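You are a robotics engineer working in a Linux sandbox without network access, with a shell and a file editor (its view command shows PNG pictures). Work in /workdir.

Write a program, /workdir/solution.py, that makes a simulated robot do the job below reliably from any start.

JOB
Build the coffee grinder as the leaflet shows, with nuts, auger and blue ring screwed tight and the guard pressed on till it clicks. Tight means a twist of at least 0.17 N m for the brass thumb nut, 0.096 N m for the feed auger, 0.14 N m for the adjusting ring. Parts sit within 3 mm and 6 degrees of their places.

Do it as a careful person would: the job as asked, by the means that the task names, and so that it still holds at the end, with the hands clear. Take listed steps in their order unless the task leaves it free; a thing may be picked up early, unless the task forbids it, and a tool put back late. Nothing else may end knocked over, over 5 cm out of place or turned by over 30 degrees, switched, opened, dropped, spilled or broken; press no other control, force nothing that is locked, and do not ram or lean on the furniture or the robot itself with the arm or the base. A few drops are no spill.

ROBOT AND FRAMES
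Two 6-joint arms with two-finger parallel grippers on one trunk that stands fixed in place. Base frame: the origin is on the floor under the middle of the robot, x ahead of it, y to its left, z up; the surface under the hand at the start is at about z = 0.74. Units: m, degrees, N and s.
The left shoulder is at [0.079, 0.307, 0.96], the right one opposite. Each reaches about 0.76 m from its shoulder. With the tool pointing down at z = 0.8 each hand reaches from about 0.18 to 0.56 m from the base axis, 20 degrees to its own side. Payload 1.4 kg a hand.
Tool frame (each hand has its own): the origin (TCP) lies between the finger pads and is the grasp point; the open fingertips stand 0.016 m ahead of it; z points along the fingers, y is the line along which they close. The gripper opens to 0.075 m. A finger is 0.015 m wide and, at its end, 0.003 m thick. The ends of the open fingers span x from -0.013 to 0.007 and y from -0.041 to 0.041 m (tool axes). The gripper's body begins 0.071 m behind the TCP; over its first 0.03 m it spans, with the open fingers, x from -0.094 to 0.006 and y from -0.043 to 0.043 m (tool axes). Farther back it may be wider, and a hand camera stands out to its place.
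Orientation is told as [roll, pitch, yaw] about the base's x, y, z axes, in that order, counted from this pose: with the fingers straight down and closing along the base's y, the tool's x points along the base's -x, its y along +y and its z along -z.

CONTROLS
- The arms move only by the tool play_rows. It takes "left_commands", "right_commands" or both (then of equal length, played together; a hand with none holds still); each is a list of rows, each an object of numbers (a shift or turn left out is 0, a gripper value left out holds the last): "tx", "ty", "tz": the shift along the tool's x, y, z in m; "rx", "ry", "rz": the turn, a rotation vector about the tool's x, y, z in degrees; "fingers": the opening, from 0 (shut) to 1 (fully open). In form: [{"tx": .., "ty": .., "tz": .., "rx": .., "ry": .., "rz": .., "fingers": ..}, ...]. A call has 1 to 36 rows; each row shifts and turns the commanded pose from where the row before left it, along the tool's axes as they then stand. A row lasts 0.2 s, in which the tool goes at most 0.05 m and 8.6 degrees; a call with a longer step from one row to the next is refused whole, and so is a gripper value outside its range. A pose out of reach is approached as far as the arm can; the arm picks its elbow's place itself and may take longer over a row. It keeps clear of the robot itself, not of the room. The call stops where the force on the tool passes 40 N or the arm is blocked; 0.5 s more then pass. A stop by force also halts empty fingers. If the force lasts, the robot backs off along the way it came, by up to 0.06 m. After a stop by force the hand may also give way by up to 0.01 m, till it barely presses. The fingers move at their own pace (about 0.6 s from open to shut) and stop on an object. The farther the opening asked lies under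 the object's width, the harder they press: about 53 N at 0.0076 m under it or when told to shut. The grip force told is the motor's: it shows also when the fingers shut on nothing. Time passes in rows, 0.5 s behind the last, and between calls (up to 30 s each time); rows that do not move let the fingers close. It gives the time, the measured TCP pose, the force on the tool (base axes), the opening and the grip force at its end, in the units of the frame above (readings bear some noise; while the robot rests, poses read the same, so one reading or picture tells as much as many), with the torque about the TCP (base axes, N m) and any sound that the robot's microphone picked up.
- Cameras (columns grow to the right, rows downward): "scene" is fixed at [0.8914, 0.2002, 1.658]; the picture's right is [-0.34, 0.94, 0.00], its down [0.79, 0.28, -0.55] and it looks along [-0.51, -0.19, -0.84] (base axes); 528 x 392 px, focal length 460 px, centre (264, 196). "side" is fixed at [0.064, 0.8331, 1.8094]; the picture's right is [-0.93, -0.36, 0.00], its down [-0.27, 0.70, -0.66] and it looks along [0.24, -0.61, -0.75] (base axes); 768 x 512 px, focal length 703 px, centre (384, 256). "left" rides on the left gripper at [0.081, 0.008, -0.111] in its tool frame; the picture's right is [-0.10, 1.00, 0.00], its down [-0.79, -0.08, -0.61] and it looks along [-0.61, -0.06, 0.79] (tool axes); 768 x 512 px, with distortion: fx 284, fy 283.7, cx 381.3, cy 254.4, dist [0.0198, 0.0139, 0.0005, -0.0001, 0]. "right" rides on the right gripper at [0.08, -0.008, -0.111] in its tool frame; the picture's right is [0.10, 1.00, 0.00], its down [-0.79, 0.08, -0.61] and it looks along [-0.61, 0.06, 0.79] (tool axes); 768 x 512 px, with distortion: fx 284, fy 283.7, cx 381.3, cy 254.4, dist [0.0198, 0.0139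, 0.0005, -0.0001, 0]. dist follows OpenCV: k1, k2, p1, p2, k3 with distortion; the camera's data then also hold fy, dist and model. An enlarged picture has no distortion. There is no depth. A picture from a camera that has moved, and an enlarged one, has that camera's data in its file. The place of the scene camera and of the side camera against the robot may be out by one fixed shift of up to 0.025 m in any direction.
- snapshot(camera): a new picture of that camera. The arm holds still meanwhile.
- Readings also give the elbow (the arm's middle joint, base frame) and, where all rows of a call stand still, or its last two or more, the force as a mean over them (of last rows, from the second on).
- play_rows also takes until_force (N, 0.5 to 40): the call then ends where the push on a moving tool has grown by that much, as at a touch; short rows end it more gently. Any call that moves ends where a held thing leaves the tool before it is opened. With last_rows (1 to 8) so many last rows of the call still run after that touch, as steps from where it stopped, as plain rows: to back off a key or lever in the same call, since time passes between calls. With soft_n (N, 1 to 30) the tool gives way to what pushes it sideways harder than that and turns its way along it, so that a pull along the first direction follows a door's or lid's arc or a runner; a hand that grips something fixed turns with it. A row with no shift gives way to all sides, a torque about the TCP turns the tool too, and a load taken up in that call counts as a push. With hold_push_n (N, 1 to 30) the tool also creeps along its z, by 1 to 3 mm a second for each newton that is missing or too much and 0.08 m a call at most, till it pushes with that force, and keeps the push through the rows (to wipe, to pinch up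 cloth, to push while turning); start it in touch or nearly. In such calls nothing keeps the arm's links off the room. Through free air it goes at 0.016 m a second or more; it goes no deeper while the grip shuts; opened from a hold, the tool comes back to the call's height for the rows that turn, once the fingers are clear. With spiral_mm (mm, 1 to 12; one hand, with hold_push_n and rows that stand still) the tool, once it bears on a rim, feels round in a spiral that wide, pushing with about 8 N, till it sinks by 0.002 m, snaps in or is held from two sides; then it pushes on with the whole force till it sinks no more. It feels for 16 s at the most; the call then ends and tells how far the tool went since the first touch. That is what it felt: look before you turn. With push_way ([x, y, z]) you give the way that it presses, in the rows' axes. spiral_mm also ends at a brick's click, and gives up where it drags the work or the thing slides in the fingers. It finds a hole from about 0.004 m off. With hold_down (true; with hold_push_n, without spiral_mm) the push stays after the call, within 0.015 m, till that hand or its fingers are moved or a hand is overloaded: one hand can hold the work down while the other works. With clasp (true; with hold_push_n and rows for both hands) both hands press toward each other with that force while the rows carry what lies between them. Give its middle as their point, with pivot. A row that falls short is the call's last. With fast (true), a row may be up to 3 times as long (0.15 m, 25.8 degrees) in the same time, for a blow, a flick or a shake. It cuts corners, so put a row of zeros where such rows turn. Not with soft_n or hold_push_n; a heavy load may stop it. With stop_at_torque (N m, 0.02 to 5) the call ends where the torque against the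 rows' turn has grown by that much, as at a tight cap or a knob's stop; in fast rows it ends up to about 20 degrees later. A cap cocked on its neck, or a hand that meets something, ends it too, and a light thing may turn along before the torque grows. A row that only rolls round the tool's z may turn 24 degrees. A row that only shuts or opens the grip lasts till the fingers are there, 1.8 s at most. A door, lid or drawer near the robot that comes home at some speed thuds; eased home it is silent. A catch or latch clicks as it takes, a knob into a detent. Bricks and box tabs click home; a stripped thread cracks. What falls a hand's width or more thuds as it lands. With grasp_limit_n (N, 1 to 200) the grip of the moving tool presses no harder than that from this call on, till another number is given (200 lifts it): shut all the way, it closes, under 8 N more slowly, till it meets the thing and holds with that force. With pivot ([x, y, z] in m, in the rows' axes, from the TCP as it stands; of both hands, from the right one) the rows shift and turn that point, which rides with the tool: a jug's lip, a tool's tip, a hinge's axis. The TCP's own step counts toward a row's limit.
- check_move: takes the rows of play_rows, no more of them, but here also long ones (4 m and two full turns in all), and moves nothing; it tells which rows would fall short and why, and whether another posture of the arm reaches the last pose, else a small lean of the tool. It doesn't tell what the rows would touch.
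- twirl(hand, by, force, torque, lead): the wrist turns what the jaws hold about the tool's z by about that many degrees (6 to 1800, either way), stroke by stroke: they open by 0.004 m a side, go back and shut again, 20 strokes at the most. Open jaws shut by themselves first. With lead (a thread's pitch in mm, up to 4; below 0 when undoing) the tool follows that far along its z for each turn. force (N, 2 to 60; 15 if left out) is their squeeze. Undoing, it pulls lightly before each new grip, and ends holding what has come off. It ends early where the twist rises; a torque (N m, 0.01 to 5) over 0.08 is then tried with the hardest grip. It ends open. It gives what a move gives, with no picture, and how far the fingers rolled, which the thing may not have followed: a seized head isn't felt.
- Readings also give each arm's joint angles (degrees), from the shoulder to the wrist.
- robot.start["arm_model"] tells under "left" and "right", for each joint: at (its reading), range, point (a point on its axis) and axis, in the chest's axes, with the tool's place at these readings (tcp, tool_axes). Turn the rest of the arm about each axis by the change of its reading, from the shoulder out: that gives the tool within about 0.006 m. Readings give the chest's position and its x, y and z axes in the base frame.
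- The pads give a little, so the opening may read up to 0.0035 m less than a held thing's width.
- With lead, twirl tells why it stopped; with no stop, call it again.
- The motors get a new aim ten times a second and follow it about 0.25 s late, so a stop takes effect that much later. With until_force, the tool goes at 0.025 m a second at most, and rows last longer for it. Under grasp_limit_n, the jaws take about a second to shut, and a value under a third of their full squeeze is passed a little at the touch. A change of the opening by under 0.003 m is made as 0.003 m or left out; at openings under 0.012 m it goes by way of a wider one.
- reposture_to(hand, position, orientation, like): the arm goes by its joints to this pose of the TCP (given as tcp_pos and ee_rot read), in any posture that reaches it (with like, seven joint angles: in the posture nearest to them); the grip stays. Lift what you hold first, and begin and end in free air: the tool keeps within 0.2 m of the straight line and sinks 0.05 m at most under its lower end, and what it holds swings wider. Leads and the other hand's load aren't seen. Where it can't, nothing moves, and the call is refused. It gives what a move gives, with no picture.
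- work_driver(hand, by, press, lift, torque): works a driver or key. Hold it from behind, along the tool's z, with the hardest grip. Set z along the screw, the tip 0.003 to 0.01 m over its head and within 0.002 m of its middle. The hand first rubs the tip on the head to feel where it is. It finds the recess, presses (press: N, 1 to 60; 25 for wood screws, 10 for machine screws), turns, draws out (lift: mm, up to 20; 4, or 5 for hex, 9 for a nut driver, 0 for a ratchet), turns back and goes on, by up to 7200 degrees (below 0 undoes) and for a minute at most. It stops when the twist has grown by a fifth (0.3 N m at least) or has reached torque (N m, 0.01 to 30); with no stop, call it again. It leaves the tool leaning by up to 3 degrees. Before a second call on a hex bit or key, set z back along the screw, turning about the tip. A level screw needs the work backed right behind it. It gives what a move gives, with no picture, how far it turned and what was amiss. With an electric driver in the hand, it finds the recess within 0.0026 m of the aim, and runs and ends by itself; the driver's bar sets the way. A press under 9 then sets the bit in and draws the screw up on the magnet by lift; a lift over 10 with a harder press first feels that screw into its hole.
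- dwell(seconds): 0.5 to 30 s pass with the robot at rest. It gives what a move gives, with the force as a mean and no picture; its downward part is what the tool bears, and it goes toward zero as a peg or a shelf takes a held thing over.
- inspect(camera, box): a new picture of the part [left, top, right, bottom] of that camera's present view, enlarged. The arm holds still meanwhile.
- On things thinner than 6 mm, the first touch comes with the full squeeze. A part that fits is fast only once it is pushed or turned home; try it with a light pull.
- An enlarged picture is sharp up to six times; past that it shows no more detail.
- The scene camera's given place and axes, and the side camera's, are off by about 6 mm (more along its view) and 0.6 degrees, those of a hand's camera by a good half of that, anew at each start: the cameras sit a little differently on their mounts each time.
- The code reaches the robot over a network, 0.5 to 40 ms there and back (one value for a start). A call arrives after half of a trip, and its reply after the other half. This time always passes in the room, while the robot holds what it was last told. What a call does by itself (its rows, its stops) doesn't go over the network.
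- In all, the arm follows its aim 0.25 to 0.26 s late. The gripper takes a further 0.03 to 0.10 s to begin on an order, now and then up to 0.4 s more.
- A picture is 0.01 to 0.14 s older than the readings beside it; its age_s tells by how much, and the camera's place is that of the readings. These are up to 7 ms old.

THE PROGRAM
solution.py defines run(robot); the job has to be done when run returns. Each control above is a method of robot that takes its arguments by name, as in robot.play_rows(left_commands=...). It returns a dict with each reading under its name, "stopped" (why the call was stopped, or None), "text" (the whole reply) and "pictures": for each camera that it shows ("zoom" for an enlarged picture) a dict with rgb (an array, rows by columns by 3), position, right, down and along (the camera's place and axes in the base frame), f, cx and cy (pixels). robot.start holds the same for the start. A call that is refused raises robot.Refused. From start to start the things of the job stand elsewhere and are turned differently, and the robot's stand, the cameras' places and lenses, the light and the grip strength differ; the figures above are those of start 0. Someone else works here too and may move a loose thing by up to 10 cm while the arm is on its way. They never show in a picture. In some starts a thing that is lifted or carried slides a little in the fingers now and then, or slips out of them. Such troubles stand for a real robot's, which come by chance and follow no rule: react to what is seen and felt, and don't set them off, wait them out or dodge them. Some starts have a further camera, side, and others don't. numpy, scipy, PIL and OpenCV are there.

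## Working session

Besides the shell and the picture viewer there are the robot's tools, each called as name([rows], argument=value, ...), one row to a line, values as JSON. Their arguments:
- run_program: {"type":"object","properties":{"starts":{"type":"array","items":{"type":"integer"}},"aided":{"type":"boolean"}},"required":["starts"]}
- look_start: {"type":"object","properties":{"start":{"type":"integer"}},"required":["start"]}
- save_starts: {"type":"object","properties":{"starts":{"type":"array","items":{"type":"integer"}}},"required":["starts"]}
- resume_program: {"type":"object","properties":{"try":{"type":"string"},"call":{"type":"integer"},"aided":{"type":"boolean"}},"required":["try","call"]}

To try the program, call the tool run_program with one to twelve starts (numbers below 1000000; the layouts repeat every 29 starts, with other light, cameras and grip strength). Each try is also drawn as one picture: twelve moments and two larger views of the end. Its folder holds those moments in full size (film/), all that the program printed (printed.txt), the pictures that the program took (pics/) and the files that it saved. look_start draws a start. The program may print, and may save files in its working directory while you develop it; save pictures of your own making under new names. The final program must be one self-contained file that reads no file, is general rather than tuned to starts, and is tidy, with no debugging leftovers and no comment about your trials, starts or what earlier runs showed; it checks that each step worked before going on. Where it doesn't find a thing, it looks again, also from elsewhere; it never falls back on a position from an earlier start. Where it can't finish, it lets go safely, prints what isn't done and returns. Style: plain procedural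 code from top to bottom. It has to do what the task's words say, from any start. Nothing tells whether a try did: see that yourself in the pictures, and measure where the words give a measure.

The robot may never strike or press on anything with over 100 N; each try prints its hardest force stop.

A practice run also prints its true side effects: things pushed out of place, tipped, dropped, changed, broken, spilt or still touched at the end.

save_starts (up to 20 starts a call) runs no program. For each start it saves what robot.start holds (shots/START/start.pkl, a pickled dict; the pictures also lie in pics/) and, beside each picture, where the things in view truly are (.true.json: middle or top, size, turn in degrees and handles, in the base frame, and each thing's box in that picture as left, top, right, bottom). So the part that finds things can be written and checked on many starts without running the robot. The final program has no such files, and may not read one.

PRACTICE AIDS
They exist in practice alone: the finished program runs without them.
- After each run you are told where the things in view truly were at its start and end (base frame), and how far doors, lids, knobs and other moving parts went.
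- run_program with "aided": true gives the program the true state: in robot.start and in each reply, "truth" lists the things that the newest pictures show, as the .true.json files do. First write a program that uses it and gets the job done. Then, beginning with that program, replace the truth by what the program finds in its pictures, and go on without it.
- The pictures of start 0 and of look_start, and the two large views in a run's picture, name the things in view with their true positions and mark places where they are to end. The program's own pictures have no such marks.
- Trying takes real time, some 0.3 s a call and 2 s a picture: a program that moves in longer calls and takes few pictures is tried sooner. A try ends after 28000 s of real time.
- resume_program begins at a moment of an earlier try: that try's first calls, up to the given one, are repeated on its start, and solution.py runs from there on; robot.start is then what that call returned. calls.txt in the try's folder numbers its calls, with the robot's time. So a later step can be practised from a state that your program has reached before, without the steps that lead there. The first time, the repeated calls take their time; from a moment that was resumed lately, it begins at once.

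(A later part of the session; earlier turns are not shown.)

```bash
cd /workdir; cat src/70_work.py src/80_job.py
```

```text
# ---------------------------------------------------------------- handling parts

def seat_of(kind, number):
    """Where a part belongs, going by the part that it rests on."""
    host = {SPRING: CHAMBER, CARRIER: CHAMBER, BURR: CARRIER, RING: CARRIER, GASKET: RING, GUARD: RING}.get(kind)
    if host is None:
        return job.base.pose @ kind.seats[number]
    under = parts_of(host)[0].seat
    under = frame(turn(UP * heading(under[:, 0])), under[:3, 3])
    return job.base.pose @ under @ inverse(host.seats[0]) @ kind.seats[number]


def take(item, way):
    arm, kind, grasp = way.arm, item.kind, way.grasp
    item.pose = way.pick @ grasp
    item.refused.append((arm, way.pick))
    anchor(arm)
    descend_to(arm, shifted(way.pick, UP * 25 * MM), way.width + SPARE)
    view, radius = look_at(arm, ball(centre_of(item), extent(kind) + 16 * MM)), extent(kind) + kind.height / 2
    spread = (2.5 * MM, 2.5 * MM, 0.8 * MM, 1 * DEG, 1 * DEG, 2 * DEG)
    starts = item.pose, slid(kind.solids, item.pose, view, centre_of(item), extent(kind), 7 * MM)
    found = max((fit(kind.solids, pose, [view], radius, fine_grains(kind), spread, slack=0.05 * MM) for pose in starts),
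                key=lambda guess: guess.score)
    if found.score < 0.45 * item.score:
        raise Failed("the %s isn't under the hand" % kind.name)
    item.pose = found.pose
    pick = item.pose @ inverse(grasp)
    glide(arm, shifted(pick, UP * 12 * MM), learn=True)
    settle(arm, shifted(pick, UP * 12 * MM), UP * TIP, tolerance(1.5, 4, 2.5, 3), 3)
    glide(arm, pick)
    settle(arm, pick, UP * TIP, tolerance(2, 1.3, 3, 3), 3)
    set_fingers(arm, (way.width - 6 * MM) * (kind is GASKET), kind.squeeze)
    if abs(arm.opening - way.width + 1 * MM) > 3.5 * MM and kind is not GASKET:
        raise Failed("the fingers missed the %s" % kind.name)
    item.grasp, item.home = inverse(hand_pose(arm)) @ item.pose, item.pose
    item.grasp[1, 3] = grasp[1, 3]
    arm.held, arm.width, arm.grip_width = item, way.width, arm.opening
    if kind is not BASE:
        rise(arm)


def rise(arm, pace=1):
    """Lifts the hand straight up; if it is over what is built, then clear of that."""
    pose = hand_pose(arm)
    top = max(carried(item.pose, item.kind.hull)[:, 2].max() for item in built())
    needed = (top + 8 * MM - hand_points(arm, pose)[:, 2].min()) * (flat_length(pose[:3, 3] - job.base.pose[:3, 3]) < 0.09)
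    follow(arm, nearest_joints(arm, [shifted(pose, UP * height) for height in np.linspace(0, max(needed, 28 * MM), 5)[1:]]), pace=pace)


def set_down(arm, pose):
    """Sets the held part on the ground."""
    item = arm.held
    goal = pose @ inverse(item.grasp)
    descend_to(arm, shifted(goal, UP * 22 * MM))
    glide(arm, shifted(goal, UP * 5 * MM), learn=True)
    glide(arm, shifted(goal, -UP * 2 * MM))
    settle(arm, shifted(goal, -UP * 1 * MM), item.grasp[:3, 3], tolerance(20, 2, 4, 20), 2)
    let_go(arm)
    item.pose = righted(item.kind, item.pose)
    withdraw(arm)


def lined_up(arm, seat):
    """The tool's pose that puts the held part on seat with the least turn."""
    item = arm.held
    spin = heading((inverse(seat) @ hand_pose(arm) @ item.grasp)[:, 0])
    if item.kind.folds:
        spin -= wrap(spin, 2 * np.pi / item.kind.folds)
    return seat @ frame(turn(UP * spin)) @ inverse(item.grasp)


def height_over(arm, seat):
    return (hand_pose(arm) @ arm.held.grasp)[2, 3] - seat[2, 3]


def shoulder_sink(arm, point):
    """How a point of the tool moves for each radian that the shoulder alone lets it down."""
    pose, points, axes = chain(arm, true_joints(arm))
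    return cross(axes[1], carried(pose, point) - points[1])


def sink(arm, point, depth):
    """Lets the hand down, or up, by the shoulder alone, as far as it goes without force."""
    end = carried(hand_pose(arm), point)[2] - depth
    for more in np.array([0, 1.5, 3]) * MM * np.sign(depth):
        left = carried(hand_pose(arm), point)[2] - end
        if left * np.sign(depth) < 2.5 * MM or (more > 0 and arm.force[2] > 4):
            return
        follow(arm, [true_joints(arm) + np.eye(6)[1] * (left + more) / -shoulder_sink(arm, point)[2]])


def aim_over(arm, seat):
    """Sets the part where the shoulder alone will lower it onto its pin."""
    kind, foot = arm.held.kind, arm.held.grasp[:3, 3]
    slope = shoulder_sink(arm, foot)
    slope /= -slope[2]
    shear = np.eye(6)
    shear[:2, 2] = slope[:2]
    goal = shifted(lined_up(arm, seat), UP * (kind.entry - 1 * MM) - slope * (HOVER + 1 * MM))
    spin = np.clip(0.6 * MM / kind.radius / DEG, 0, 3) if kind.folds else 20
    if norm((goal - hand_pose(arm))[:3, 3]) > 7 * MM:
        glide(arm, goal, learn=True)
    return settle(arm, goal, foot, tolerance(0.7, 3, 2.5 if kind.radius > 20 * MM else 4, spin) @ shear, 8)


def on_pin(arm):
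    """Whether something holds the part back as the wrist sways it to all sides."""
    foot, aim = arm.held.grasp[:3, 3], arm.aim.copy()
    start, ways = carried(hand_pose(arm), foot), []
    for angle in np.array([0, 120, 240]) * DEG:
        sway = np.array([0, 0, 0, np.cos(angle), np.sin(angle), 0]) * 2.3 * DEG
        send(arm, [aim + sway / 2, aim + sway])
        ways.append(flat_length(carried(hand_pose(arm), foot) - start))
    send(arm, [aim])
    return max(ways) < 4.5 * MM


def has_entered(arm, number):
    """Whether the held part, let down, is on its pin or in its bore. Where something stopped it, the pictures tell."""
    kind = arm.held.kind
    if height_over(arm, seat_of(kind, number)) < max(kind.entry - 4.5 * MM, 1.5 * MM) and arm.force[2] < 2.5 and not kind.tight:
        return kind is not SPRING or on_pin(arm)
    follow(arm, [true_joints(arm)])
    sight_held(arm)
    offset = (hand_pose(arm) @ arm.held.grasp - seat_of(kind, number))[:3, 3]
    depth = kind.entry - offset[2]
    return depth > 2 * MM and flat_length(offset) < (3.6 * MM if depth > 4 * MM else 2 * MM)


def enter(arm, number):
    """Gets the held part onto its pin or into its bore."""
    item, kind = arm.held, arm.held.kind
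    for aside in (0, 0, 1, 1j, -1, -1j):
        if sight_held(arm) < (0.42 if kind is GASKET else 0.15):
            raise Failed("the %s isn't seen in the fingers" % kind.name)
        seat = seat_of(kind, number)
        aim_over(arm, shifted(seat, np.array([aside.real, aside.imag, 0]) * 1.3 * MM))
        sink(arm, item.grasp[:3, 3], height_over(arm, seat) - max(kind.entry - 7 * MM, -1 * MM))
        if has_entered(arm, number):
            return seat_of(kind, number)
        glide(arm, shifted(hand_pose(arm), UP * (kind.entry + HOVER + 3 * MM - height_over(arm, seat))))
    raise Failed("the %s doesn't go onto its place" % kind.name)


def let_go(arm):
    """Opens the fingers; where they meet something in opening, then a little higher."""
    item = arm.held
    item.pose, arm.held = hand_pose(arm) @ item.grasp, None
    follow(arm, [true_joints(arm)])
    for _ in range(3):
        set_fingers(arm, arm.width + 5 * MM)
        if arm.opening > arm.width:
            break
        set_fingers(arm, arm.opening - 3.5 * MM)
        glide(arm, shifted(hand_pose(arm), UP * 2.5 * MM))
    return item


def withdraw(arm):
    rise(arm, 1.5)
    set_fingers(arm, OPEN)


def confirm(arm, item, number, highest):
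    """Looks, if need be from other sides too, whether a part is on its pin. Tells how far it stands over its seat."""
    for yaw in (None, -50, 50):
        seat = seat_of(item.kind, number)
        if yaw:
            travel(arm, viewpoint(arm, seat[:3, 3] + item.kind.middle, yaw * DEG, 0.07), OPEN)
        height, score = sight_seated(arm, item, seat, 0, highest)
        if score > (0.28 if item.kind is CONE else 0.38):
            return height
    item.seat = None
    raise Failed("the %s isn't on its place" % item.kind.name)


def put_on(way, number):
    """Brings the held part to its place and lets it slide down there."""
    arm = way.arm
    item, kind, job.clicked = arm.held, arm.held.kind, False
    descend_to(arm, shifted(way.place @ way.grasp @ inverse(item.grasp), UP * (kind.entry + 12 * MM)))
    watch(arm, way.place[:3, 3] + UP * kind.entry / 2)
    seat = enter(arm, number)
    glide(arm, shifted(lined_up(arm, seat), UP * max(way.stop or -1 * MM, kind.release)))
    let_go(arm)
    drop = item.pose[2, 3] - seat[2, 3]
    item.pose = shifted(item.pose, -UP * drop)
    item.seat = inverse(job.base.pose) @ item.pose
    withdraw(arm)
    return confirm(arm, item, number, max(drop, 0) + 3 * MM)


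def press_plan(item, top, opening, avoid):
    """The handiest arm and pose that set both fingertips on a part's top, turned away from the poses to avoid."""
    poses = GRASP_TURNS.copy()
    corner = poses[..., :3, 2] * TIP - poses[..., :3, 0] * np.clip(poses[..., 2:3, 0] * 0.1, -5 * MM, 5 * MM)
    poses[..., :3, 3] = top - corner
    costs = np.array([strain(arm, poses, opening, 30 * MM, 2 * DEG) for arm in job.arms])
    costs += ((LEANS - 11 * DEG) / (15 * DEG)) ** 2 + sum(3 * (poses[..., :3, 1] @ bad[:3, 1]) ** 2 for bad in avoid)
    cloud = cloud_near(top, item)
    for k in np.argsort(costs.ravel())[:400]:
        index = np.unravel_index(k, costs.shape)
        if np.isfinite(costs[index]) and room_at(poses[index[1:]], opening, cloud) > 1.5 * MM:
            return job.arms[index[0]], poses[index[1:]]
    raise Failed("no hand can press on the %s" % item.kind.name)


def press(item, number, height, avoid):
    """Presses a part down with the fingertips, harder and harder, until it clicks or the force is spent."""
    kind, seat, opening = item.kind, seat_of(item.kind, number), 2 * item.kind.crown - 2 * MM
    arm, pose = press_plan(item, seat[:3, 3] + UP * (height + kind.crown_height), opening, avoid)
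    avoid.append(pose)
    descend_to(arm, shifted(pose, UP * 20 * MM), OPEN)
    watch(arm, seat[:3, 3])
    pose = shifted(pose, -UP * height)
    height = confirm(arm, item, number, kind.entry)
    pose = shifted(pose, (seat_of(kind, number) - seat)[:3, 3] + UP * height)
    set_fingers(arm, opening)
    glide(arm, shifted(pose, UP * 4 * MM), learn=True)
    settle(arm, shifted(pose, UP * 4 * MM), UP * TIP, tolerance(1.3, 2.5, 3, 8), 4)
    glide(arm, shifted(pose, -UP * 1 * MM))
    for force in np.arange(5, 2 * kind.push, 4.5):
        low = (hand_pose(arm) - pose)[2, 3]
        stopped = glide(arm, shifted(pose, UP * (low - 1 * MM)), push=-UP * force, may_stop=True)
        if stopped or job.clicked or arm.force[2] > kind.push:
            break
    follow(arm, [true_joints(arm)])
    withdraw(arm)
    return confirm(arm, item, number, max(height, 0) + 2 * MM)


def nudge(item):
    """Draws a part that the fingers can't get round into the open, with the fingertips on its top."""
    points, centre = carried(item.pose, item.kind.hull), centre_of(item)
    cloud, room = cloud_near(centre, item), item.kind.radius + 20 * MM
    away = max((level(angle) * 24 * MM for angle in SPINS), key=lambda way: min(flat_length(cloud - centre - way).min(), room)
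               - 0.3 * min(span(arm, centre + way) for arm in job.arms))
    arm, pose = press_plan(item, points[np.argmax(points[:, 2] - 0.1 * flat_length(points - centre))], 0, [])
    descend_to(arm, shifted(pose, UP * 12 * MM), 0)
    glide(arm, shifted(pose, UP * 3 * MM), learn=True)
    settle(arm, shifted(pose, UP * 3 * MM), UP * TIP, tolerance(1.5, 2, 4, 10), 3)
    for goal in (pose, shifted(pose, away)):
        glide(arm, goal, push=-UP * 3)
    withdraw(arm)
    item.pose = shifted(item.pose, away * 0.7)


def stroke_plan(item, low):
    """The longest run of tool poses, clockwise round a seated part, along which the fingers can hold it."""
    table, widths, dislike = grasp_table(item.kind)
    cloud, best = cloud_near(low, item), None
    for arm in sorted(job.arms, key=lambda arm: span(arm, low)):
        for poses, width, extra in zip(frame(None, low) @ table[:3], widths, dislike):
            cost = strain(arm, poses, width, item.kind.entry + 10 * MM)
            for lean in np.flatnonzero((LEANS > -1 * DEG) & (LEANS < 51 * DEG)):
                run = []
                for spin in range(2 * len(SPINS), 0, -1):
                    pose = poses[spin % len(SPINS), lean]
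                    fits = np.isfinite(cost[spin % len(SPINS), lean]) and room_at(pose, width + 7 * MM, cloud) > 2 * MM
                    run = run + [pose] if fits else []
                    merit = min(len(run), 42) - 4 * extra - LEANS[lean] / (5 * DEG) - 20 * span(arm, low)
                    if len(run) > 3 and (best is None or merit > best.merit):
                        best = Record(arm=arm, merit=merit, poses=run, width=width, low=low)
    if best is None:
        raise Failed("no hand can turn the %s" % item.kind.name)
    return best


def tighten(arm, item, axis, wide):
    """With a firm grip, turns on in small steps until the wrist bears well over the twist that is asked for."""
    set_fingers(arm, 0, 40)
    start, joints, aim = hand_pose(arm), true_joints(arm), arm.aim.copy()
    wanted, angle, twist = 1.5 * item.kind.tight + 0.08, 0.0, -0.1
    while twist < wanted and angle < 50 * DEG:
        angle += max((wanted + 0.06 - twist) / STIFFNESS[5], 1.2 * DEG)
        send(arm, [aim + joint_path(arm, [turned(start, -UP * angle, axis)])[0] - joints])
        twist = (arm.torque[2] + (abs(arm.aim[5] - arm.joints[5]) - arm.lag[:, 5].mean()) * STIFFNESS[5]) / 2
    follow(arm, [true_joints(arm)])
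    set_fingers(arm, wide)
    if twist < wanted:
        glide(arm, start)
    return twist >= wanted


def rewind(arm, path):
    follow(arm, path[:np.argmin(np.abs(path[:, 5] - true_joints(arm)[5])) + 1][::-1], learn=True, pace=2.9)


def screw(item, number):
    """Screws a part down by light strokes, whose slip spares the thread, and then tightens it."""
    kind, seat = item.kind, seat_of(item.kind, number)
    run = stroke_plan(item, seat[:3, 3])
    arm, wide, height = run.arm, run.width + 10 * MM, item.pose[2, 3] - seat[2, 3]
    descend_to(arm, shifted(run.poses[0], UP * (height + 25 * MM)), wide)
    watch(arm, seat[:3, 3])
    height, _ = sight_seated(arm, item, seat, height, kind.entry)
    advance, met = kind.pitch * len(run.poses) / len(SPINS), False
    for stroke, spent in enumerate(np.arange(-height, height + 6 * MM + 3 * advance, advance), 1):
        seat, near = seat_of(kind, number), 2.2 * MM + 0.25 * max(spent, 0)
        poses = [shifted(pose, seat[:3, 3] - run.low + UP * max(height, 0)) for pose in run.poses]
        path = joint_path(arm, poses)
        if stroke == 1:
            glide(arm, poses[0], learn=True)
        settle(arm, poses[0], UP * TIP, tolerance(2.2 - 0.7 * met, 1.6, 5, 10), 2)
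        if met and height < near and tighten(arm, item, seat[:3, 3], wide):
            withdraw(arm)
            return confirm(arm, item, number, 3 * MM)
        set_fingers(arm, 0, kind.stroke_grip)
        stop = {"stop_at_torque": 0.07} if height < near + advance and not met else {}
        met = follow(arm, path, push=-UP * 2, pace=2, may_stop=True, **stop) or height < -1 * MM
        set_fingers(arm, wide)
        rewind(arm, path)
        height -= advance
        if met or stroke % max(4, 80 // len(poses)) == 0:
            height, _ = sight_seated(arm, item, seat, max(height, 0), max(height, 0) + 3 * MM)
    raise Failed("the %s doesn't screw down" % kind.name)


# ---------------------------------------------------------------- the job

def locate(kind, number):
    """The handiest loose part of a kind, freshly looked at."""
    for attempt in range(6):
        items = [item for item in loose() if item.kind is kind]
        if items:
            item = min(items, key=lambda item: slant(item.pose) + norm((item.pose - seat_of(kind, number))[:3, 3]))
            before = thing(kind, item.pose)
            if study(item) > 0.27 - 0.02 * attempt:
                return item
            job.lost.append(before)
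        search(kind)
    raise Failed("the %s isn't found" % kind.name)


def stage(item, way):
    take(item, way)
    set_down(way.arm, way.place @ way.grasp)
    item.refused = []


def fetch(kind, number):
    """Takes a part in a grasp that suits its place, setting it down on the way where that helps."""
    for stagings in range(5):
        item = locate(kind, number)
        way = plan(item, seat_of(kind, number), kind.entry)
        cost = way.cost - 2 * stagings if way else np.inf
        detour = plan_staging(item, number, cost) if cost > 3.5 else None
        if detour:
            stage(item, detour)
        elif way:
            take(item, way)
            return way
        elif item.score < 0.45:
            job.lost.append(thing(kind, item.pose))
            search(kind)
        elif stagings % 2:
            nudge(item)
    raise Failed("no hand can bring the %s to its place" % kind.name)


def recover():
    """Puts back what a hand still holds and gets the hands clear of the work."""
    for arm in job.arms:
        item = arm.held
        if item and item is not job.base and arm.opening > arm.grip_width - 3 * MM:
            rise(arm)
            set_down(arm, item.home)
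        elif item or headroom(arm, hand_pose(arm)) < 8 * MM:
            arm.width = max(arm.width * bool(item), arm.opening)
            if item:
                let_go(arm)
                item.pose = righted(item.kind, item.pose)
            set_fingers(arm, arm.width + 5 * MM)
            withdraw(arm)


def persist(step, *arguments):
    """Tries a step again and again, clearing up after each mishap."""
    for _ in range(7):
        try:
            recover()
            if job.base_lost:
                search(BASE)
            return step(*arguments)
        except (Failed, job.robot.Refused, ValueError, IndexError, cv2.error) as mishap:
            print("Trying again:", mishap)
    raise Failed("the tries are used up")


def base_goal():
    """The spot in the lane between the boards where both arms can work on the base, and the ground it sweeps on the way."""
    start, beside = job.base.pose[:3, 3], beside_boards(job.cells)
    inland = cv2.distanceTransform(job.table, cv2.DIST_L2, 5) * 4 * MM
    lane = (inland > 0.105) & between_boards(job.cells) & (beside > 0.105) & (beside < 0.2)
    lane &= (job.cells[..., 0] > 0.385) & (job.cells[..., 0] < start[0])
    reach = sum(np.maximum(flat_length(job.cells - arm.square[0]), 0.43) for arm in job.arms) / 2
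    cost = reach + 3 * np.maximum(BASE.radius + 20 * MM - beside, 0) + 0.15 * flat_length(job.cells - start)
    best = np.unravel_index(np.where(lane, cost, np.inf).argmin(), cost.shape)
    goal = np.array([*job.cells[best][:2], TABLE])
    if not lane[best] or np.mean([max(span(arm, start), 0.45) for arm in job.arms]) < reach[best] + 0.035:
        return None, None
    along = np.clip(dot((job.cells - start)[..., :2], (goal - start)[:2]) / flat_length(goal - start) ** 2, 0, 1)
    return goal, flat_length(job.cells - start - along[..., None] * (goal - start)) < BASE.radius + 6 * MM


def drag(goal):
    """Draws the base over the table by its shaft."""
    way = plan(job.base, shifted(job.base.pose, (goal - job.base.pose[:3, 3]) * [1, 1, 0]))
    if way is None:
        return
    take(job.base, way)
    job.base_lost = True
    arm, shaft = way.arm, carried(job.base.grasp, BASE.grips[0, :3])
    start = hand_pose(arm)
    whole = (goal - carried(start, shaft)) * [1, 1, 0]
    for _ in range(12):
        done = dot(carried(hand_pose(arm), shaft) - carried(start, shaft), unit(whole))
        if done > norm(whole) - 12 * MM:
            break
        glide(arm, shifted(start, unit(whole) * min(done + 35 * MM, norm(whole))), push=unit(whole) * 11)
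    let_go(arm)
    withdraw(arm)
    job.base.pose = frame(None, [*carried(job.base.pose, BASE.grips[0, :3])[:2], TABLE])
    study_base()


def bring_base():
    """Draws the base into good reach of both arms, after clearing its way."""
    goal, zone = base_goal()
    if goal is None:
        return
    for item in sorted(loose(), key=lambda item: -item.kind.radius):
        if zone[cell_of(carried(item.pose, item.kind.hull))].any():
            if study(item) < 0.25:
                job.lost.append(thing(item.kind, item.pose))
                search(item.kind)
                raise Failed("the %s isn't where it was" % item.kind.name)
            way = plan_staging(item, 0, np.inf, zone)
            if way:
                stage(item, way)
    study_base()
    drag(goal)


def fit_part(kind, number):
    """Puts one part on, unless it is on already, and screws or presses it home."""
    seat = seat_of(kind, number)
    on = [item for item in built() if item.kind is kind and flat_length((item.pose - seat)[:3, 3]) < 10 * MM]
    if on:
        item, arm = on[0], min(job.arms, key=lambda arm: span(arm, seat[:3, 3]))
        travel(arm, viewpoint(arm, seat[:3, 3] + kind.middle, 0, 0.07), OPEN)
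        watch(arm, seat[:3, 3])
        height = confirm(arm, item, number, kind.entry)
    else:
        way = fetch(kind, number)
        item = way.arm.held
        height = put_on(way, number)
    tried = []
    if kind.tight:
        height = screw(item, number)
    while kind.push and len(tried) < 2 and (height > 2 * MM or kind is GUARD and not job.clicked):
        height = press(item, number, height, tried)
    if abs(height) > 3.5 * MM and kind is not SPRING or kind is GUARD and not job.clicked:
        raise Failed("the %s isn't home" % kind.name)


def start_up(robot):
    job.robot, job.random = robot, np.random.default_rng(1)
    job.arms = [make_arm(name, robot.start) for name in ("right", "left")]
    job.base = thing(BASE, np.eye(4))
    job.base.seat = np.eye(4)
    job.things, job.fittings, job.lost, job.tours = [], [], [], 0
    job.clicked, job.base_lost = False, False
    take_readings(robot.start)
    for arm in job.arms:
        arm.lens = make_view(arm, robot.start["pictures"][arm.name])
    for arm in job.arms:
        anchor(arm)


def run(robot):
    start_up(robot)
    steps = [(kind, number) for kind in LEAFLET for number in range(len(kind.seats))]
    try:
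        persist(survey)
        persist(bring_base)
        while steps:
            persist(fit_part, *steps[0])
            steps.pop(0)
    except Failed:
        print("Not done:", ", ".join(kind.name for kind, _ in steps))
    try:
        persist(lambda: [park(arm) for arm in job.arms])
    except Failed:
        print("The hands could not be parked.")
    if not steps:
        print("The grinder is built.")
```

```bash
cd /workdir; cat src/60_look.py; cat dev/lg.sh; sed -n 1,200p dev/devkit.py
```

```text
# ---------------------------------------------------------------- looking

SURVEY = [(0.32, 0.44, 0.93, 10, -5, 0), (0.45, 0.48, 0.92, 75, 10, 0), (0.47, 0.42, 0.93, -20, 15, 14),
          (0.47, 0.32, 0.93, 85, 0, -10), (0.56, 0.30, 0.92, 5, 28, -10), (0.52, 0.13, 0.92, 25, 25, 5),
          (0.45, 0.20, 0.93, -90, 0, 0), (0.42, 0.04, 0.92, -45, 10, 15), (0.38, 0.08, 0.93, 50, 0, 0),
          (0.29, 0.18, 0.91, 15, -18, -10)]


def tour(arm, stray=0.0):
    """Pictures of the arm's half of the table from many sides; stray varies the viewpoints."""
    views = []
    for x, y, z, yaw, lean, roll in SURVEY:
        pose = tool_pose([x, arm.side * y, z], arm.side * yaw * DEG, lean * DEG, arm.side * roll * DEG)
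        varied = turned(shifted(pose, job.random.uniform(-stray, stray, 3) * [1, 1, 0]),
                        UP * job.random.uniform(-stray, stray) * 10, pose[:3, 3])
        travel(arm, varied if postures(arm, varied)[1] > 0 else pose, OPEN, pace=2)
        views.append(look(arm))
    park(arm)
    return views


def survey():
    """Finds the arms' true geometry, the boards, the base and the parts."""
    views = [arm.lens for arm in job.arms]
    for arm in job.arms:
        park(arm)
    for arm in job.arms:
        views += tour(arm)
        seat_camera(arm, [view for view in views if view.arm is arm])
    pairs = matched_rays(views)
    calibrate(views, pairs)
    map_ground(views)
    job.things = [job.base]
    middle = np.mean([board.pose[:3, 3] for board in job.boards], 0)
    find_base(views, [middle + [ahead, 0, 0] for ahead in (-0.03, 0.05, 0.13)], 0.045)
    find_parts(views, LARGE)
    recalibrate(views, pairs)
    job.fittings = [thing(kind, board.pose @ frame(None, np.array([x, y, 8]) * MM))
                    for board, fittings in zip(job.boards, BOARD_FITTINGS) for kind, x, y in fittings]
    find_parts(views, SMALL)
    job.tours += 1
    if job.tours < 3 and np.median([item.rating for item in job.things]) < 0.35:
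        raise Failed("the parts aren't seen clearly")


def search(kind):
    """Looks over the table again, from other viewpoints, and finds the base and all loose parts afresh."""
    job.tours += 1
    if job.tours > 16:
        raise Failed("the %s isn't found" % kind.name)
    views = [view for arm in job.arms for view in tour(arm, 0.04)]
    job.things = built()
    find_base(views, [job.base.pose[:3, 3] + [x, y, 0] for x, y in ((0, 0), (-0.06, -0.06), (-0.06, 0.06), (0.06, -0.06), (0.06, 0.06))], 0.05)
    kinds = LARGE + SMALL
    find_parts(views, sorted(kinds, key=lambda other: other is not kind) if job.tours % 2 else kinds)


def ball(centre, radius):
    return centre + unit(np.random.default_rng(0).normal(size=(60, 3))) * radius


def solids_of(items):
    return [solid for item in items for solid in placed(item.kind.solids, item.pose)]


def fine_grains(kind):
    return (2, 1.2, 0.7, 0.45) if kind.radius > 35 * MM else (1.2, 0.7, 0.4, 0.25)


def views_round(point, radius, distance):
    """Enlarged pictures of a place from two sides."""
    arm, views = min(job.arms, key=lambda arm: span(arm, point)), []
    yaws = (np.array([-40, 40]) + job.random.uniform(-12, 12)) * DEG
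    for yaw in yaws[::-1] if arm.side * arm.joints[5] < 0 else yaws:
        travel(arm, viewpoint(arm, point, yaw, distance), OPEN, pace=2)
        views.append(look_at(arm, ball(point, radius)))
    return views


def study(item):
    """Looks at a loose part closely. Tells how well the pictures bear it out."""
    return recognise(item, views_round(centre_of(item), extent(item.kind) + 16 * MM, 0.06 + 0.8 * item.kind.radius))


def study_base():
    centre = job.base.pose[:3, 3].copy()
    views = views_round(centre + UP * 30 * MM, 0.13, 0.16)
    find_base(views, [centre], 0.015)
    move_base(fit(BASE.solids, job.base.pose, views, 0.16, (1.2, 0.8), LYING_FLAT, slack=0.7 * MM).pose)


def rest_height(kind, pose):
    """How far a part's lowest point lies over the ground, or over its pegs."""
    points = carried(pose, kind.hull)
    height = np.min(points[:, 2] - ground_height(points))
    return height - 7 * MM * (kind in (WASHER, PADDLE, CONE) and height > 3.5 * MM)


def righted(kind, pose):
    """The nearest pose in which a part stands or lies on flat ground."""
    pose = turned(pose, -unit(cross(UP, pose[:3, 2])) * wrap(slant(pose), np.pi / 2), carried(pose, kind.middle))
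    return shifted(pose, -UP * rest_height(kind, pose))


def recognise(item, views):
    """Finds from close pictures where a loose part is and how it lies."""
    kind, centre, grains = SPRING_CLOSE_UP if item.kind is SPRING else item.kind, centre_of(item), fine_grains(item.kind)
    scans = scan(kind, edge_patches(views, centre, extent(kind) + 10 * MM, grains[1] * MM), centre, 8 * MM)
    poses = [item.pose]
    for tilt in (0, *kind.tilts):
        poses += [pose for _, pose in scans if abs(slant(pose) - tilt * DEG) < DEG][:2 if tilt else 1]
    best = best_fit(kind, poses, views, grains, LYING_ANYHOW, slack=0.7 * MM)
    if kind in (NUT, AUGER):
        flipped = best.pose @ turned(np.eye(4), [np.pi, 0, 0], kind.middle)
        best = best_fit(kind, [best.pose, flipped], views, grains, LYING_ANYHOW, slack=0.7 * MM)
    flat = best_fit(kind, [righted(kind, best.pose)], views, grains, RESTING, slack=0.7 * MM)
    on_edge = abs(beside_boards(carried(best.pose, kind.middle))) < kind.radius + 2 * MM
    if flat.score > best.score * (0.93 if on_edge else 0.75):
        best = flat
    item.pose, item.score = shifted(best.pose, UP * max(TABLE - carried(best.pose, kind.hull)[:, 2].min(), 0)), best.score
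    return rating(kind, best, views)


def fit_assembly(view, point, cover, skip):
    """Where a picture shows the base with what is built on it."""
    solids = [solid for item in built() if item is not skip for solid in placed(item.kind.solids, item.seat)]
    start = frame(turn(UP * heading(job.base.pose[:, 0])), [*job.base.pose[:2, 3], TABLE])
    spread = (4 * MM, 4 * MM, 1 * MM, 0.3 * DEG, 0.3 * DEG, 2 * DEG)
    near = fit(solids, start, [view], 0.16, (1.2, 0.6), spread, cover, slack=0.01 * MM)
    if near.score > 0.56:
        return near
    start = slid(solids, start, view, point, 0.12, 14 * MM, cover)
    sight = point - view.pose[:3, 3]
    start = shifted(start, sight * (TABLE - start[2, 3]) / sight[2] * (sight[2] < -0.6 * norm(sight)))
    far = fit(solids, start, [view], 0.16, (1.2, 0.6), spread, cover, slack=0.01 * MM)
    return far if far.score > near.score else near


def watch(arm, point):
    """Lets the other hand look on from its own side."""
    watcher = other(arm)
    hand = hand_pose(watcher)
    if angle_between(hand[:3, 2], point - hand[:3, 3]) < 14 * DEG and watcher.opening > 0.07:
        return
    for pose in viewpoints(watcher, point, -watcher.side * 25 * DEG, (0.27, 0.33, 0.4, 0.22, 0.17), (45, 35, 55, 25, 15)):
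        if arms_apart(watcher, joint_path(watcher, [pose])[0], true_joints(arm)) > 0.1:
            return travel(watcher, pose, OPEN, polite=False, pace=2)
    park(watcher)


def two_views(arm, point, item):
    """Pictures of a part at the assembly by both hands, made to agree on what else is built."""
    hand = hand_pose(arm)
    cover = [gripper(hand, arm.opening)] + (placed(item.kind.solids, hand @ item.grasp) if arm.held else [])
    views = [look_at(eye, ball(point, max(item.kind.radius + 10 * MM, 55 * MM))) for eye in (arm, other(arm))]
    for view in views:
        found = fit_assembly(view, point, cover, item)
        view.score = found.score
        if view.arm is arm and found.score > 0.33:
            move_base(found.pose)
        elif found.score > 0.3:
            change = job.base.pose @ inverse(found.pose)
            view.pose, view.hand = change @ view.pose, change @ view.hand
    if max(view.score for view in views) < 0.33:
        job.base_lost = True
        raise Failed("the base isn't where it was")
    return views


def sight_held(arm):
    """Finds how a part that hangs over its seat sits in the fingers, and where the seat is."""
    item, kind = arm.held, arm.held.kind
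    views = two_views(arm, carried(hand_pose(arm) @ item.grasp, -UP * 12 * MM), item)
    to_tool = inverse(views[0].hand)
    local = [altered(view, pose=to_tool @ view.pose, hand=to_tool @ view.hand) for view in views]
    cover = [gripper(np.eye(4), arm.opening)] + placed(solids_of(built()), to_tool)
    spread = (2.5 * MM, 0.6 * MM, 2.5 * MM, 2 * DEG, 6 * DEG, 3 * DEG)
    sight = unit((carried(item.grasp, kind.middle) - arm.mount[:3, 3]) * [1, 0, 1])
    solids = kind.solids
    if kind is GASKET:
        across = frame(turn(UP * (heading(item.grasp[1]) + np.pi / 2)))
        solids = [altered(solid, pose=across, squash=np.clip(arm.opening / arm.width, 0.5, 1)) for solid in solids]
    found = [fit(solids, shifted(item.grasp, shift * MM), local, extent(kind) + kind.height / 2, fine_grains(kind), spread,
                 cover, 0.15 * MM) for shift in (0 * sight, 5 * sight, -5 * sight, 4 * UP)]
    best = max(found, key=lambda guess: (guess.score - 0.2) * guess.count ** 0.3 * (1.2 if guess is found[0] else 1))
    item.grasp = best.pose
    return best.score


def sight_seated(arm, item, seat, expected, highest):
    """Finds how far over its seat a part stands on its pin, and how clearly the pictures show it there."""
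    kind = item.kind
    spin = heading((inverse(seat) @ item.pose)[:, 0]) * bool(kind.folds)
    place = inverse(job.base.pose) @ seat @ frame(turn(UP * spin))
    views = two_views(arm, seat[:3, 3] + kind.middle, item)
    cover = [gripper(hand_pose(arm), arm.opening)] + solids_of(each for each in built() if each is not item)
    spread, found = (0.25 * MM, 0.25 * MM, 1.5 * MM, 1.5 * DEG, 1.5 * DEG, 2 * DEG), []
    for heights in ([expected], np.arange(0, max(highest, 0) + 2.4 * MM, 2.5 * MM)):
        poses = [shifted(job.base.pose @ place, UP * height) for height in heights]
        found.append(best_fit(kind, poses, views, fine_grains(kind)[1:], spread, cover, 0.15 * MM))
    best = found[int(found[1].score > found[0].score + 0.06)]
    item.pose, item.seat = best.pose, inverse(job.base.pose) @ best.pose
    return item.seat[2, 3] - place[2, 3], best.score
#!/bin/bash
# lg.sh run from to [width]
awk -v a=$2 -v b=$3 '$1+0>=a && $1+0<=b' /workdir/runs/*$1*/log.txt | grep -v 'NEW KEYS' | sed -E "s/(left|right) joints allow a turn about the tool's z of: \[[^]]*\]//; s/the commanded pose is now the measured one//g; s/ t[0-9]+ r[0-9]+ / /; s/  +/ /g; s/-0\. /0 /g; s/0\. /0 /g" | cut -c1-${4:-190}

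import re, pickle, time, sys, os, glob, json, functools, traceback
np.set_printoptions(precision=2,suppress=True,linewidth=170)
KINDS={k.name:k for k in [TRAY,BASE,PEG,REST]+LEAFLET}
def start_number(): return int(os.getcwd().split('start')[-1].split('_')[0])
TRUE=[]
class Proxy:
    def __init__(s,robot,calls=0): s.r=robot;s.keys=set();s.calls=calls;s.Refused=robot.Refused;s.start=robot.start
    def __getattr__(s,name):
        def call(**k):
            out=getattr(s.r,name)(**k);s.calls+=1
            if out.get('truth'): TRUE[:]=out['truth']
            if 'clock' in out:
                odd=[l for l in out['text'].split('\n') if not any(l.startswith(w) for w in ('clock','left_','right_','chest'))and l.strip()]
                keys=set(out)-s.keys;s.keys|=keys
                if keys: say('NEW KEYS',{k:out[k] for k in keys if k not in ('pictures','truth','text')})
                shapes={re.sub(r'[-0-9.]+','#',l) for l in odd}-s.keys;s.keys|=shapes
                if out['stopped'] or shapes or any(w in out['text'] for w in ('click','thud','crack','reach','sound')): say('  !!',out['stopped'],*[l[:300] for l in odd])
            return out
        return call
T0=time.time()
LOGF=open('log.txt','w') if 'start' in os.getcwd() else sys.stdout
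def say(*a):
    if not hasattr(job,'reply'): return
    if any(w in str(a[0]) for w in ('FAILED','GAVE','cpu','SEARCH')) and LOGF is not sys.stdout: print(job.robot.calls,*[str(x)[:100] for x in a[:4]])
    print('%d t%.0f r%.0f'%(job.robot.calls,job.reply['clock'],time.time()-T0),*a,flush=True,file=LOGF)
class Pk(pickle.Pickler):
    def persistent_id(s,o):
        if isinstance(o,Record) and KINDS.get(getattr(o,'name',0)) is o: return ('kind',o.name)
        if isinstance(o,Proxy) or (isinstance(o,np.ndarray) and o.ndim>=2 and o.shape[:2]==(512,768)): return ('none',0)
    def reducer_override(s,o):
        return (dict,(),None,None,iter([('__rec',1),*vars(o).items()])) if isinstance(o,Record) else NotImplemented
class Un(pickle.Unpickler):
    def persistent_load(s,p): return KINDS[p[1]] if p[0]=='kind' else None
def revive(o,memo):
    if id(o) in memo: return memo[id(o)]
    if isinstance(o,dict) and o.get('__rec'):
        r=memo[id(o)]=Record();vars(r).update({k:revive(v,memo) for k,v in o.items() if k!='__rec'});return r
    if isinstance(o,(list,tuple)): return type(o)(revive(v,memo) for v in o)
    if isinstance(o,dict): return {k:revive(v,memo) for k,v in o.items()}
    return o
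def thaw(f): raw=Un(f).load();return revive(raw,{})
def checkpoint(tag=''):
    job.reply={k:v for k,v in job.reply.items() if k!='pictures'}
    with open('ck%d.pkl'%job.robot.calls,'wb') as f: Pk(f).dump(job)
    say('CHECKPOINT',tag)
def upgrade():
    for o,d in [(job,dict(tours=1,clicked=False,base_lost=False,clutter=np.zeros((0,3))))]+[(a,dict(push=np.zeros(3),width=0.0)) for a in job.arms]+[(i,dict(rating=0.5)) for i in job.things]:
        for k,v in d.items(): vars(o).setdefault(k,v)
    if hasattr(job,'fittings'): return
    job.boards.sort(key=lambda b:b.pose[1,3]);job.lost=[];job.tours=1;job.random=np.random.default_rng(1)
    job.fittings=[thing(k,b.pose@frame(None,np.array([x,y,8])*MM)) for b,f in zip(job.boards,BOARD_FITTINGS) for k,x,y in f]
    for a in job.arms: a.lag=LAG.copy()
def restore(robot,run,call):
    vars(job).update(vars(thaw(open(f'/workdir/runs/{run}/ck{call}.pkl','rb'))));job.robot=Proxy(robot,call)
    upgrade()
    for a in job.arms: a.lag=a.lag if a.lag.ndim==2 else LAG.copy();anchor(a)
def mm(v): return np.round(np.asarray(v)/MM,1)
def rel(P,Q):
    e=inverse(Q)@P;return '%s tilt %.1f spin %.1f'%(mm(e[:3,3]),slant(e)/DEG,heading(e[:,0])/DEG)
def describe(P):
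    if P is None: return 'NONE'
    f=lambda T:'l%d r%d y%d'%(np.arcsin(-T[2,0])/DEG,np.arcsin(T[2,1])/DEG,wrap(heading(-T[:,0])-bearing(P.arm,T[:3,3]))/DEG)
    return '%s c%.1f [%s]->[%s] stop %.0f w%.0f g%s'%(P.arm.name[0],P.cost,f(P.pick),f(P.place),P.stop/MM,P.width/MM,np.round(P.grasp[:3,3]/MM))
def state(a): return 'F %s T %s open %.1f grip %.0f'%(a.force,a.torque,a.opening/MM,job.reply[a.name+'_grip_force'])
def wrap_log(name,after,before=None):
    f=globals()[name]
    @functools.wraps(f)
    def g(*a,**k):
        b=before(*a,**k) if before else None
        out=f(*a,**k);after(out,b,*a,**k);return out
    globals()[name]=g
def draw(view,groups,size=384):
    im=(255*(view.rgb/255.)**0.7).astype(np.uint8)
    for solids,cover,col in groups:
        p,w=outline(solids,view.pose[:3,3],1.2*MM,cover)
        for q in pixels_of(view,p): cv2.circle(im,tuple(np.int32(np.clip(q,-5000,5000)*16)),20,col,-1,cv2.LINE_AA,4)
    return im
RECENT=[]
def _view(out,b,*a,**k):
    out.call=job.robot.calls;RECENT.append(out);del RECENT[:-3]
wrap_log('make_view',_view)
def snap(tag,n,item,pose,others=True):
    views=RECENT[-n:];own=placed(item.kind.solids,pose);rest=solids_of([i for i in built() if i is not item]) if others else []
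    hands=[gripper(hand_pose(a),a.opening) for a in job.arms] if others else []
    ims=[draw(v,[(own,rest+hands,(255,0,0))]+([(rest,own+hands,(0,255,255))] if rest else [])) for v in views]
    os.makedirs('ov',exist_ok=True);name='ov/%03d_%s_%s'%(job.robot.calls,tag,item.kind.name.replace(' ','')[-8:])
    cv2.imwrite(name+'.jpg',np.hstack(ims)[...,::-1],[1,88])
    with open(name+'.pkl','wb') as f: Pk(f).dump(Record(png=[cv2.imencode('.jpg',v.rgb,[1,97,cv2.IMWRITE_JPEG_SAMPLING_FACTOR,cv2.IMWRITE_JPEG_SAMPLING_FACTOR_444])[1] for v in views],views=views,item=item,pose=pose,things=job.things,arms=job.arms,boards=job.boards,base=job.base))
def _study(out,b,item): say('study',item.kind.name,'%.2f'%out,'moved',mm(centre_of(item)-b),'at',mm(centre_of(item)),'tilt %.0f'%(slant(item.pose)/DEG));snap('study',2,item,item.pose,False)
wrap_log('study',_study,lambda item:centre_of(item))
def _held(out,b,arm):
    it=arm.held;say(' held %.2f'%out,'views',np.array([v.score for v in RECENT[-2:]]),'grasp change',mm(it.grasp[:3,3]-b[0][:3,3]),turn_vector(it.grasp[:3,:3]@b[0][:3,:3].T)/DEG,'base',rel(job.base.pose,b[1]));snap('held',2,it,hand_pose(arm)@it.grasp)
wrap_log('sight_held',_held,lambda arm:(arm.held.grasp.copy(),job.base.pose.copy()))
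def _seated(out,b,arm,item,*a):
    s=min(item.kind.seats,key=lambda s:norm((s-item.seat)[:3,3]));say(' seated',item.kind.name,'h %.1f sc %.2f'%(out[0]/MM,out[1]),np.array([v.score for v in RECENT[-2:]]),rel(item.seat,s),true_rel(item));snap('seat',2,item,item.pose)
wrap_log('sight_seated',_seated)
def _settle(out,b,arm,goal,point,*a,**k):
    e=pose_error(goal@frame(None,point),hand_pose(arm)@frame(None,point));say('  settle %d moves'%(job.robot.calls-b[0]),'from',mm(b[1][:3]),'to %.1f'%out,mm(e[:3]),e[3:]/DEG)
wrap_log('settle',_settle,lambda arm,goal,point,*a,**k:(job.robot.calls,pose_error(goal@frame(None,point),hand_pose(arm)@frame(None,point))))
def _sink(out,b,arm,point,depth,*a,**k): say('  sink',mm(depth),'went',mm(carried(hand_pose(arm),point)-b),state(arm))
wrap_log('sink',_sink,lambda arm,point,*a,**k:carried(hand_pose(arm),point))
wrap_log('set_fingers',lambda out,b,arm,o,*a,**k: o==0 and say('  shut',state(arm)))
wrap_log('take',lambda *a:0,lambda item,way:say('take',item.kind.name,describe(way),'to',np.int32(way.place[:3,3]/MM)))
wrap_log('on_pin',lambda out,b,arm:say('  on pin',out,[round(norm((chain(arm,m[4])[0]-chain(arm,MOVES[b][2][1])[0])[:2,3])/MM,1) for m in MOVES[b:]]),lambda arm:len(MOVES))
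MOVES=[]
def _send(out,b,arm,aims,*a,**k): MOVES.append((job.robot.calls,arm.name,b,arm.aim.copy(),arm.joints.copy(),arm.force,arm.torque,arm.opening,arm.held and arm.held.kind.name))
wrap_log('send',_send,lambda arm,*a,**k:(arm.aim.copy(),arm.joints.copy()))
def finish(): pickle.dump(MOVES,open('moves.pkl','wb'))
def _survey(out,b):
    for a in job.arms: say(a.name,a.offset/DEG,turn_vector(a.stand[:3,:3])/DEG,'lag',(a.lag/DEG).ravel())
    say(*['%s %s t%d r%.2f;'%(i.kind.name,np.int32(centre_of(i)/MM),slant(i.pose)/DEG,getattr(i,'rating',0)) for i in job.things])
wrap_log('survey',_survey)

def true_rel(item,pose=None):
    B=[t for t in TRUE if t['name']==BASE.name];T=[t for t in TRUE if t['name']==item.kind.name]
    if not B or not T: return ''
    b=frame(turn(UP*B[0]['yaw']*DEG),[*B[0]['centre'][:2],TABLE]);own=carried(inverse(job.base.pose),carried(item.pose if pose is None else pose,item.kind.middle))
    t=min(T,key=lambda t:norm(carried(inverse(b),t['centre'])-own));c=carried(inverse(b),t['centre'])
    return '| TRUE %s z %.0f-%.0f tilt %s yaw %.0f'%(mm(c[:2]),*(np.array(t['foot_top_z'])-TABLE)/MM,t['tilt'],wrap((t['yaw']-B[0]['yaw'])*DEG)/DEG)
def _follow(out,b,arm,path,*a,**k):
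    if 'stop_at_torque' in k: say('  stroke',out,state(arm),'%.0f'%((arm.joints[5]-b)/DEG))
wrap_log('follow',_follow,lambda arm,*a,**k:arm.joints[5])
wrap_log('tighten',lambda out,b,arm,*a:say('  tighten',out,'steps',[(round((m[3]-m[4])[5]/DEG,1),float(m[6][2])) for m in MOVES[b+1:-2]]),lambda *a:len(MOVES))
wrap_log('let_go',lambda out,b,arm,*a:say('  let go at z %.1f'%((out.pose[2,3]-job.base.pose[2,3])/MM),b),lambda arm,*a:state(arm))

def _entered(out,b,arm,n): say('  entered',out,mm((hand_pose(arm)@arm.held.grasp-seat_of(arm.held.kind,n))[:3,3]),'entry',mm(arm.held.kind.entry))
wrap_log('has_entered',_entered)
def _glide(out,b,arm,goal,*a,**k):
    if 'push' in k: e=pose_error(hand_pose(arm),goal);say('  push',k['push'],state(arm),'off',mm(e[:3]),e[3:]/DEG,'z',mm(hand_pose(arm)[2,3]-TABLE))
wrap_log('glide',_glide)
wrap_log('stroke_plan',lambda o,b,item,low: say('screw %s %s run %d lean %d'%(item.kind.name,o.arm.name[0],len(o.poses)*5,180-slant(o.poses[0])/DEG)))
wrap_log('press_plan',lambda o,b,item,*a: say('press %s %s lean %d'%(item.kind.name,o[0].name[0],180-slant(o[1])/DEG)))
wrap_log('base_goal',lambda o,b: say('base %s goal %s'%(mm(job.base.pose[:2,3]),None if o[0] is None else (mm(o[0][:2]),mm(beside_boards(o[0]))))))
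def _sb(out,b): say('study base',mm(job.base.pose[:3,3]),'%.0f'%(heading(job.base.pose[:,0])/DEG),rel(job.base.pose,b));snap('base',2,job.base,job.base.pose,False)
wrap_log('study_base',_sb,lambda:job.base.pose.copy())
wrap_log('search',lambda o,b,k:say('SEARCH',k.name,*['%s %s t%d r%.2f;'%(i.kind.name,np.int32(centre_of(i)/MM),slant(i.pose)/DEG,getattr(i,'rating',0)) for i in loose()]))
wrap_log('fit_part',lambda o,b,kind,n:checkpoint(kind.name+' cpu %.0f'%time.process_time()))
wrap_log('survey',lambda o,b:checkpoint('survey cpu %.0f'%time.process_time()))
wrap_log('bring_base',lambda o,b:checkpoint('base'))
class Timeout(BaseException): pass
LIMIT=9e9
def traced(name):
    f=globals()[name]
    def g(*a):
        if time.time()-T0>LIMIT: raise Timeout()
        try: return f(*a)
        except Failed as e: say('FAILED',e,'@','<'.join(x.name for x in traceback.extract_tb(e.__traceback__)[::-1] if x.name!='g'));raise
        except Exception: traceback.print_exc(file=LOGF);raise
    globals()[name]=g
for n in ('fit_part','bring_base','survey','recover'): traced(n)
_start_up=start_up
def start_up(robot): _start_up(robot if isinstance(robot,Proxy) else Proxy(robot))
def restore_snap(robot,run,ck,call):
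    vars(job).update(vars(thaw(open(f'/workdir/runs/{run}/ck{ck}.pkl','rb'))));job.robot=Proxy(robot,call)
    S=thaw(open(glob.glob(f'/workdir/runs/{run}/ov/%03d_*.pkl'%call)[0],'rb'))
    job.things,job.arms,job.boards,job.base=S.things,S.arms,S.boards,S.base;upgrade();take_readings(robot.start)
```

```bash
cd /workdir; dev/lg.sh 029_start121 965 1005 220
```

```text
968 held 0.75 views [0.62 0.62] grasp change [-0.5 0.3 0.1] [-0.16 -0.05 -0.15] base [-0.4 -0.2 0.3] tilt 0.1 spin 0.1
976 settle 8 moves from [ 2.6 0 -5.3] to 1.9 [ 0.8 0.8 -0.6] [ 0.39 0.03 -2.2 ]
979 sink 12.1 went [ -1.7 -1.6 -11.4] F [-0.3 -1.8 0.2] T [0.01 0 0.04] open 42.6 grip 2
979 entered True [-1.3 -1.3 -0.3] entry 5.5
990 let go at z 84.3 F [0.9 1.4 0 ] T [-0.01 0 0.02] open 42.3 grip 1
994 seated hopper gasket h -0.1 sc 0.28 [0.41 0.47] [-0.1 -0.4 1. ] tilt 1.6 spin -119.7 | TRUE [-8.8 -2.1] z 100-119 tilt 10 yaw 71
997 seated hopper gasket h -0.6 sc 0.20 [0.44 0.44] [-0.2 -0.5 0.5] tilt 0.5 spin -119.7 | TRUE [-17.3 -15.2] z 116-139 tilt 11 yaw 20
1000 seated hopper gasket h 0.3 sc 0.21 [0.36 0.48] [-0.2 -0.4 1.5] tilt 0.9 spin -119.7 | TRUE [ 15.7 -13.2] z 112-142 tilt 18 yaw 116
1000 FAILED the hopper gasket isn't on its place @ confirm<put_on<fit_part
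1005 study hopper gasket 0.04 moved [ 6.9 -8. -72.3] at [412.1 -6.5 758. ] tilt 0
```

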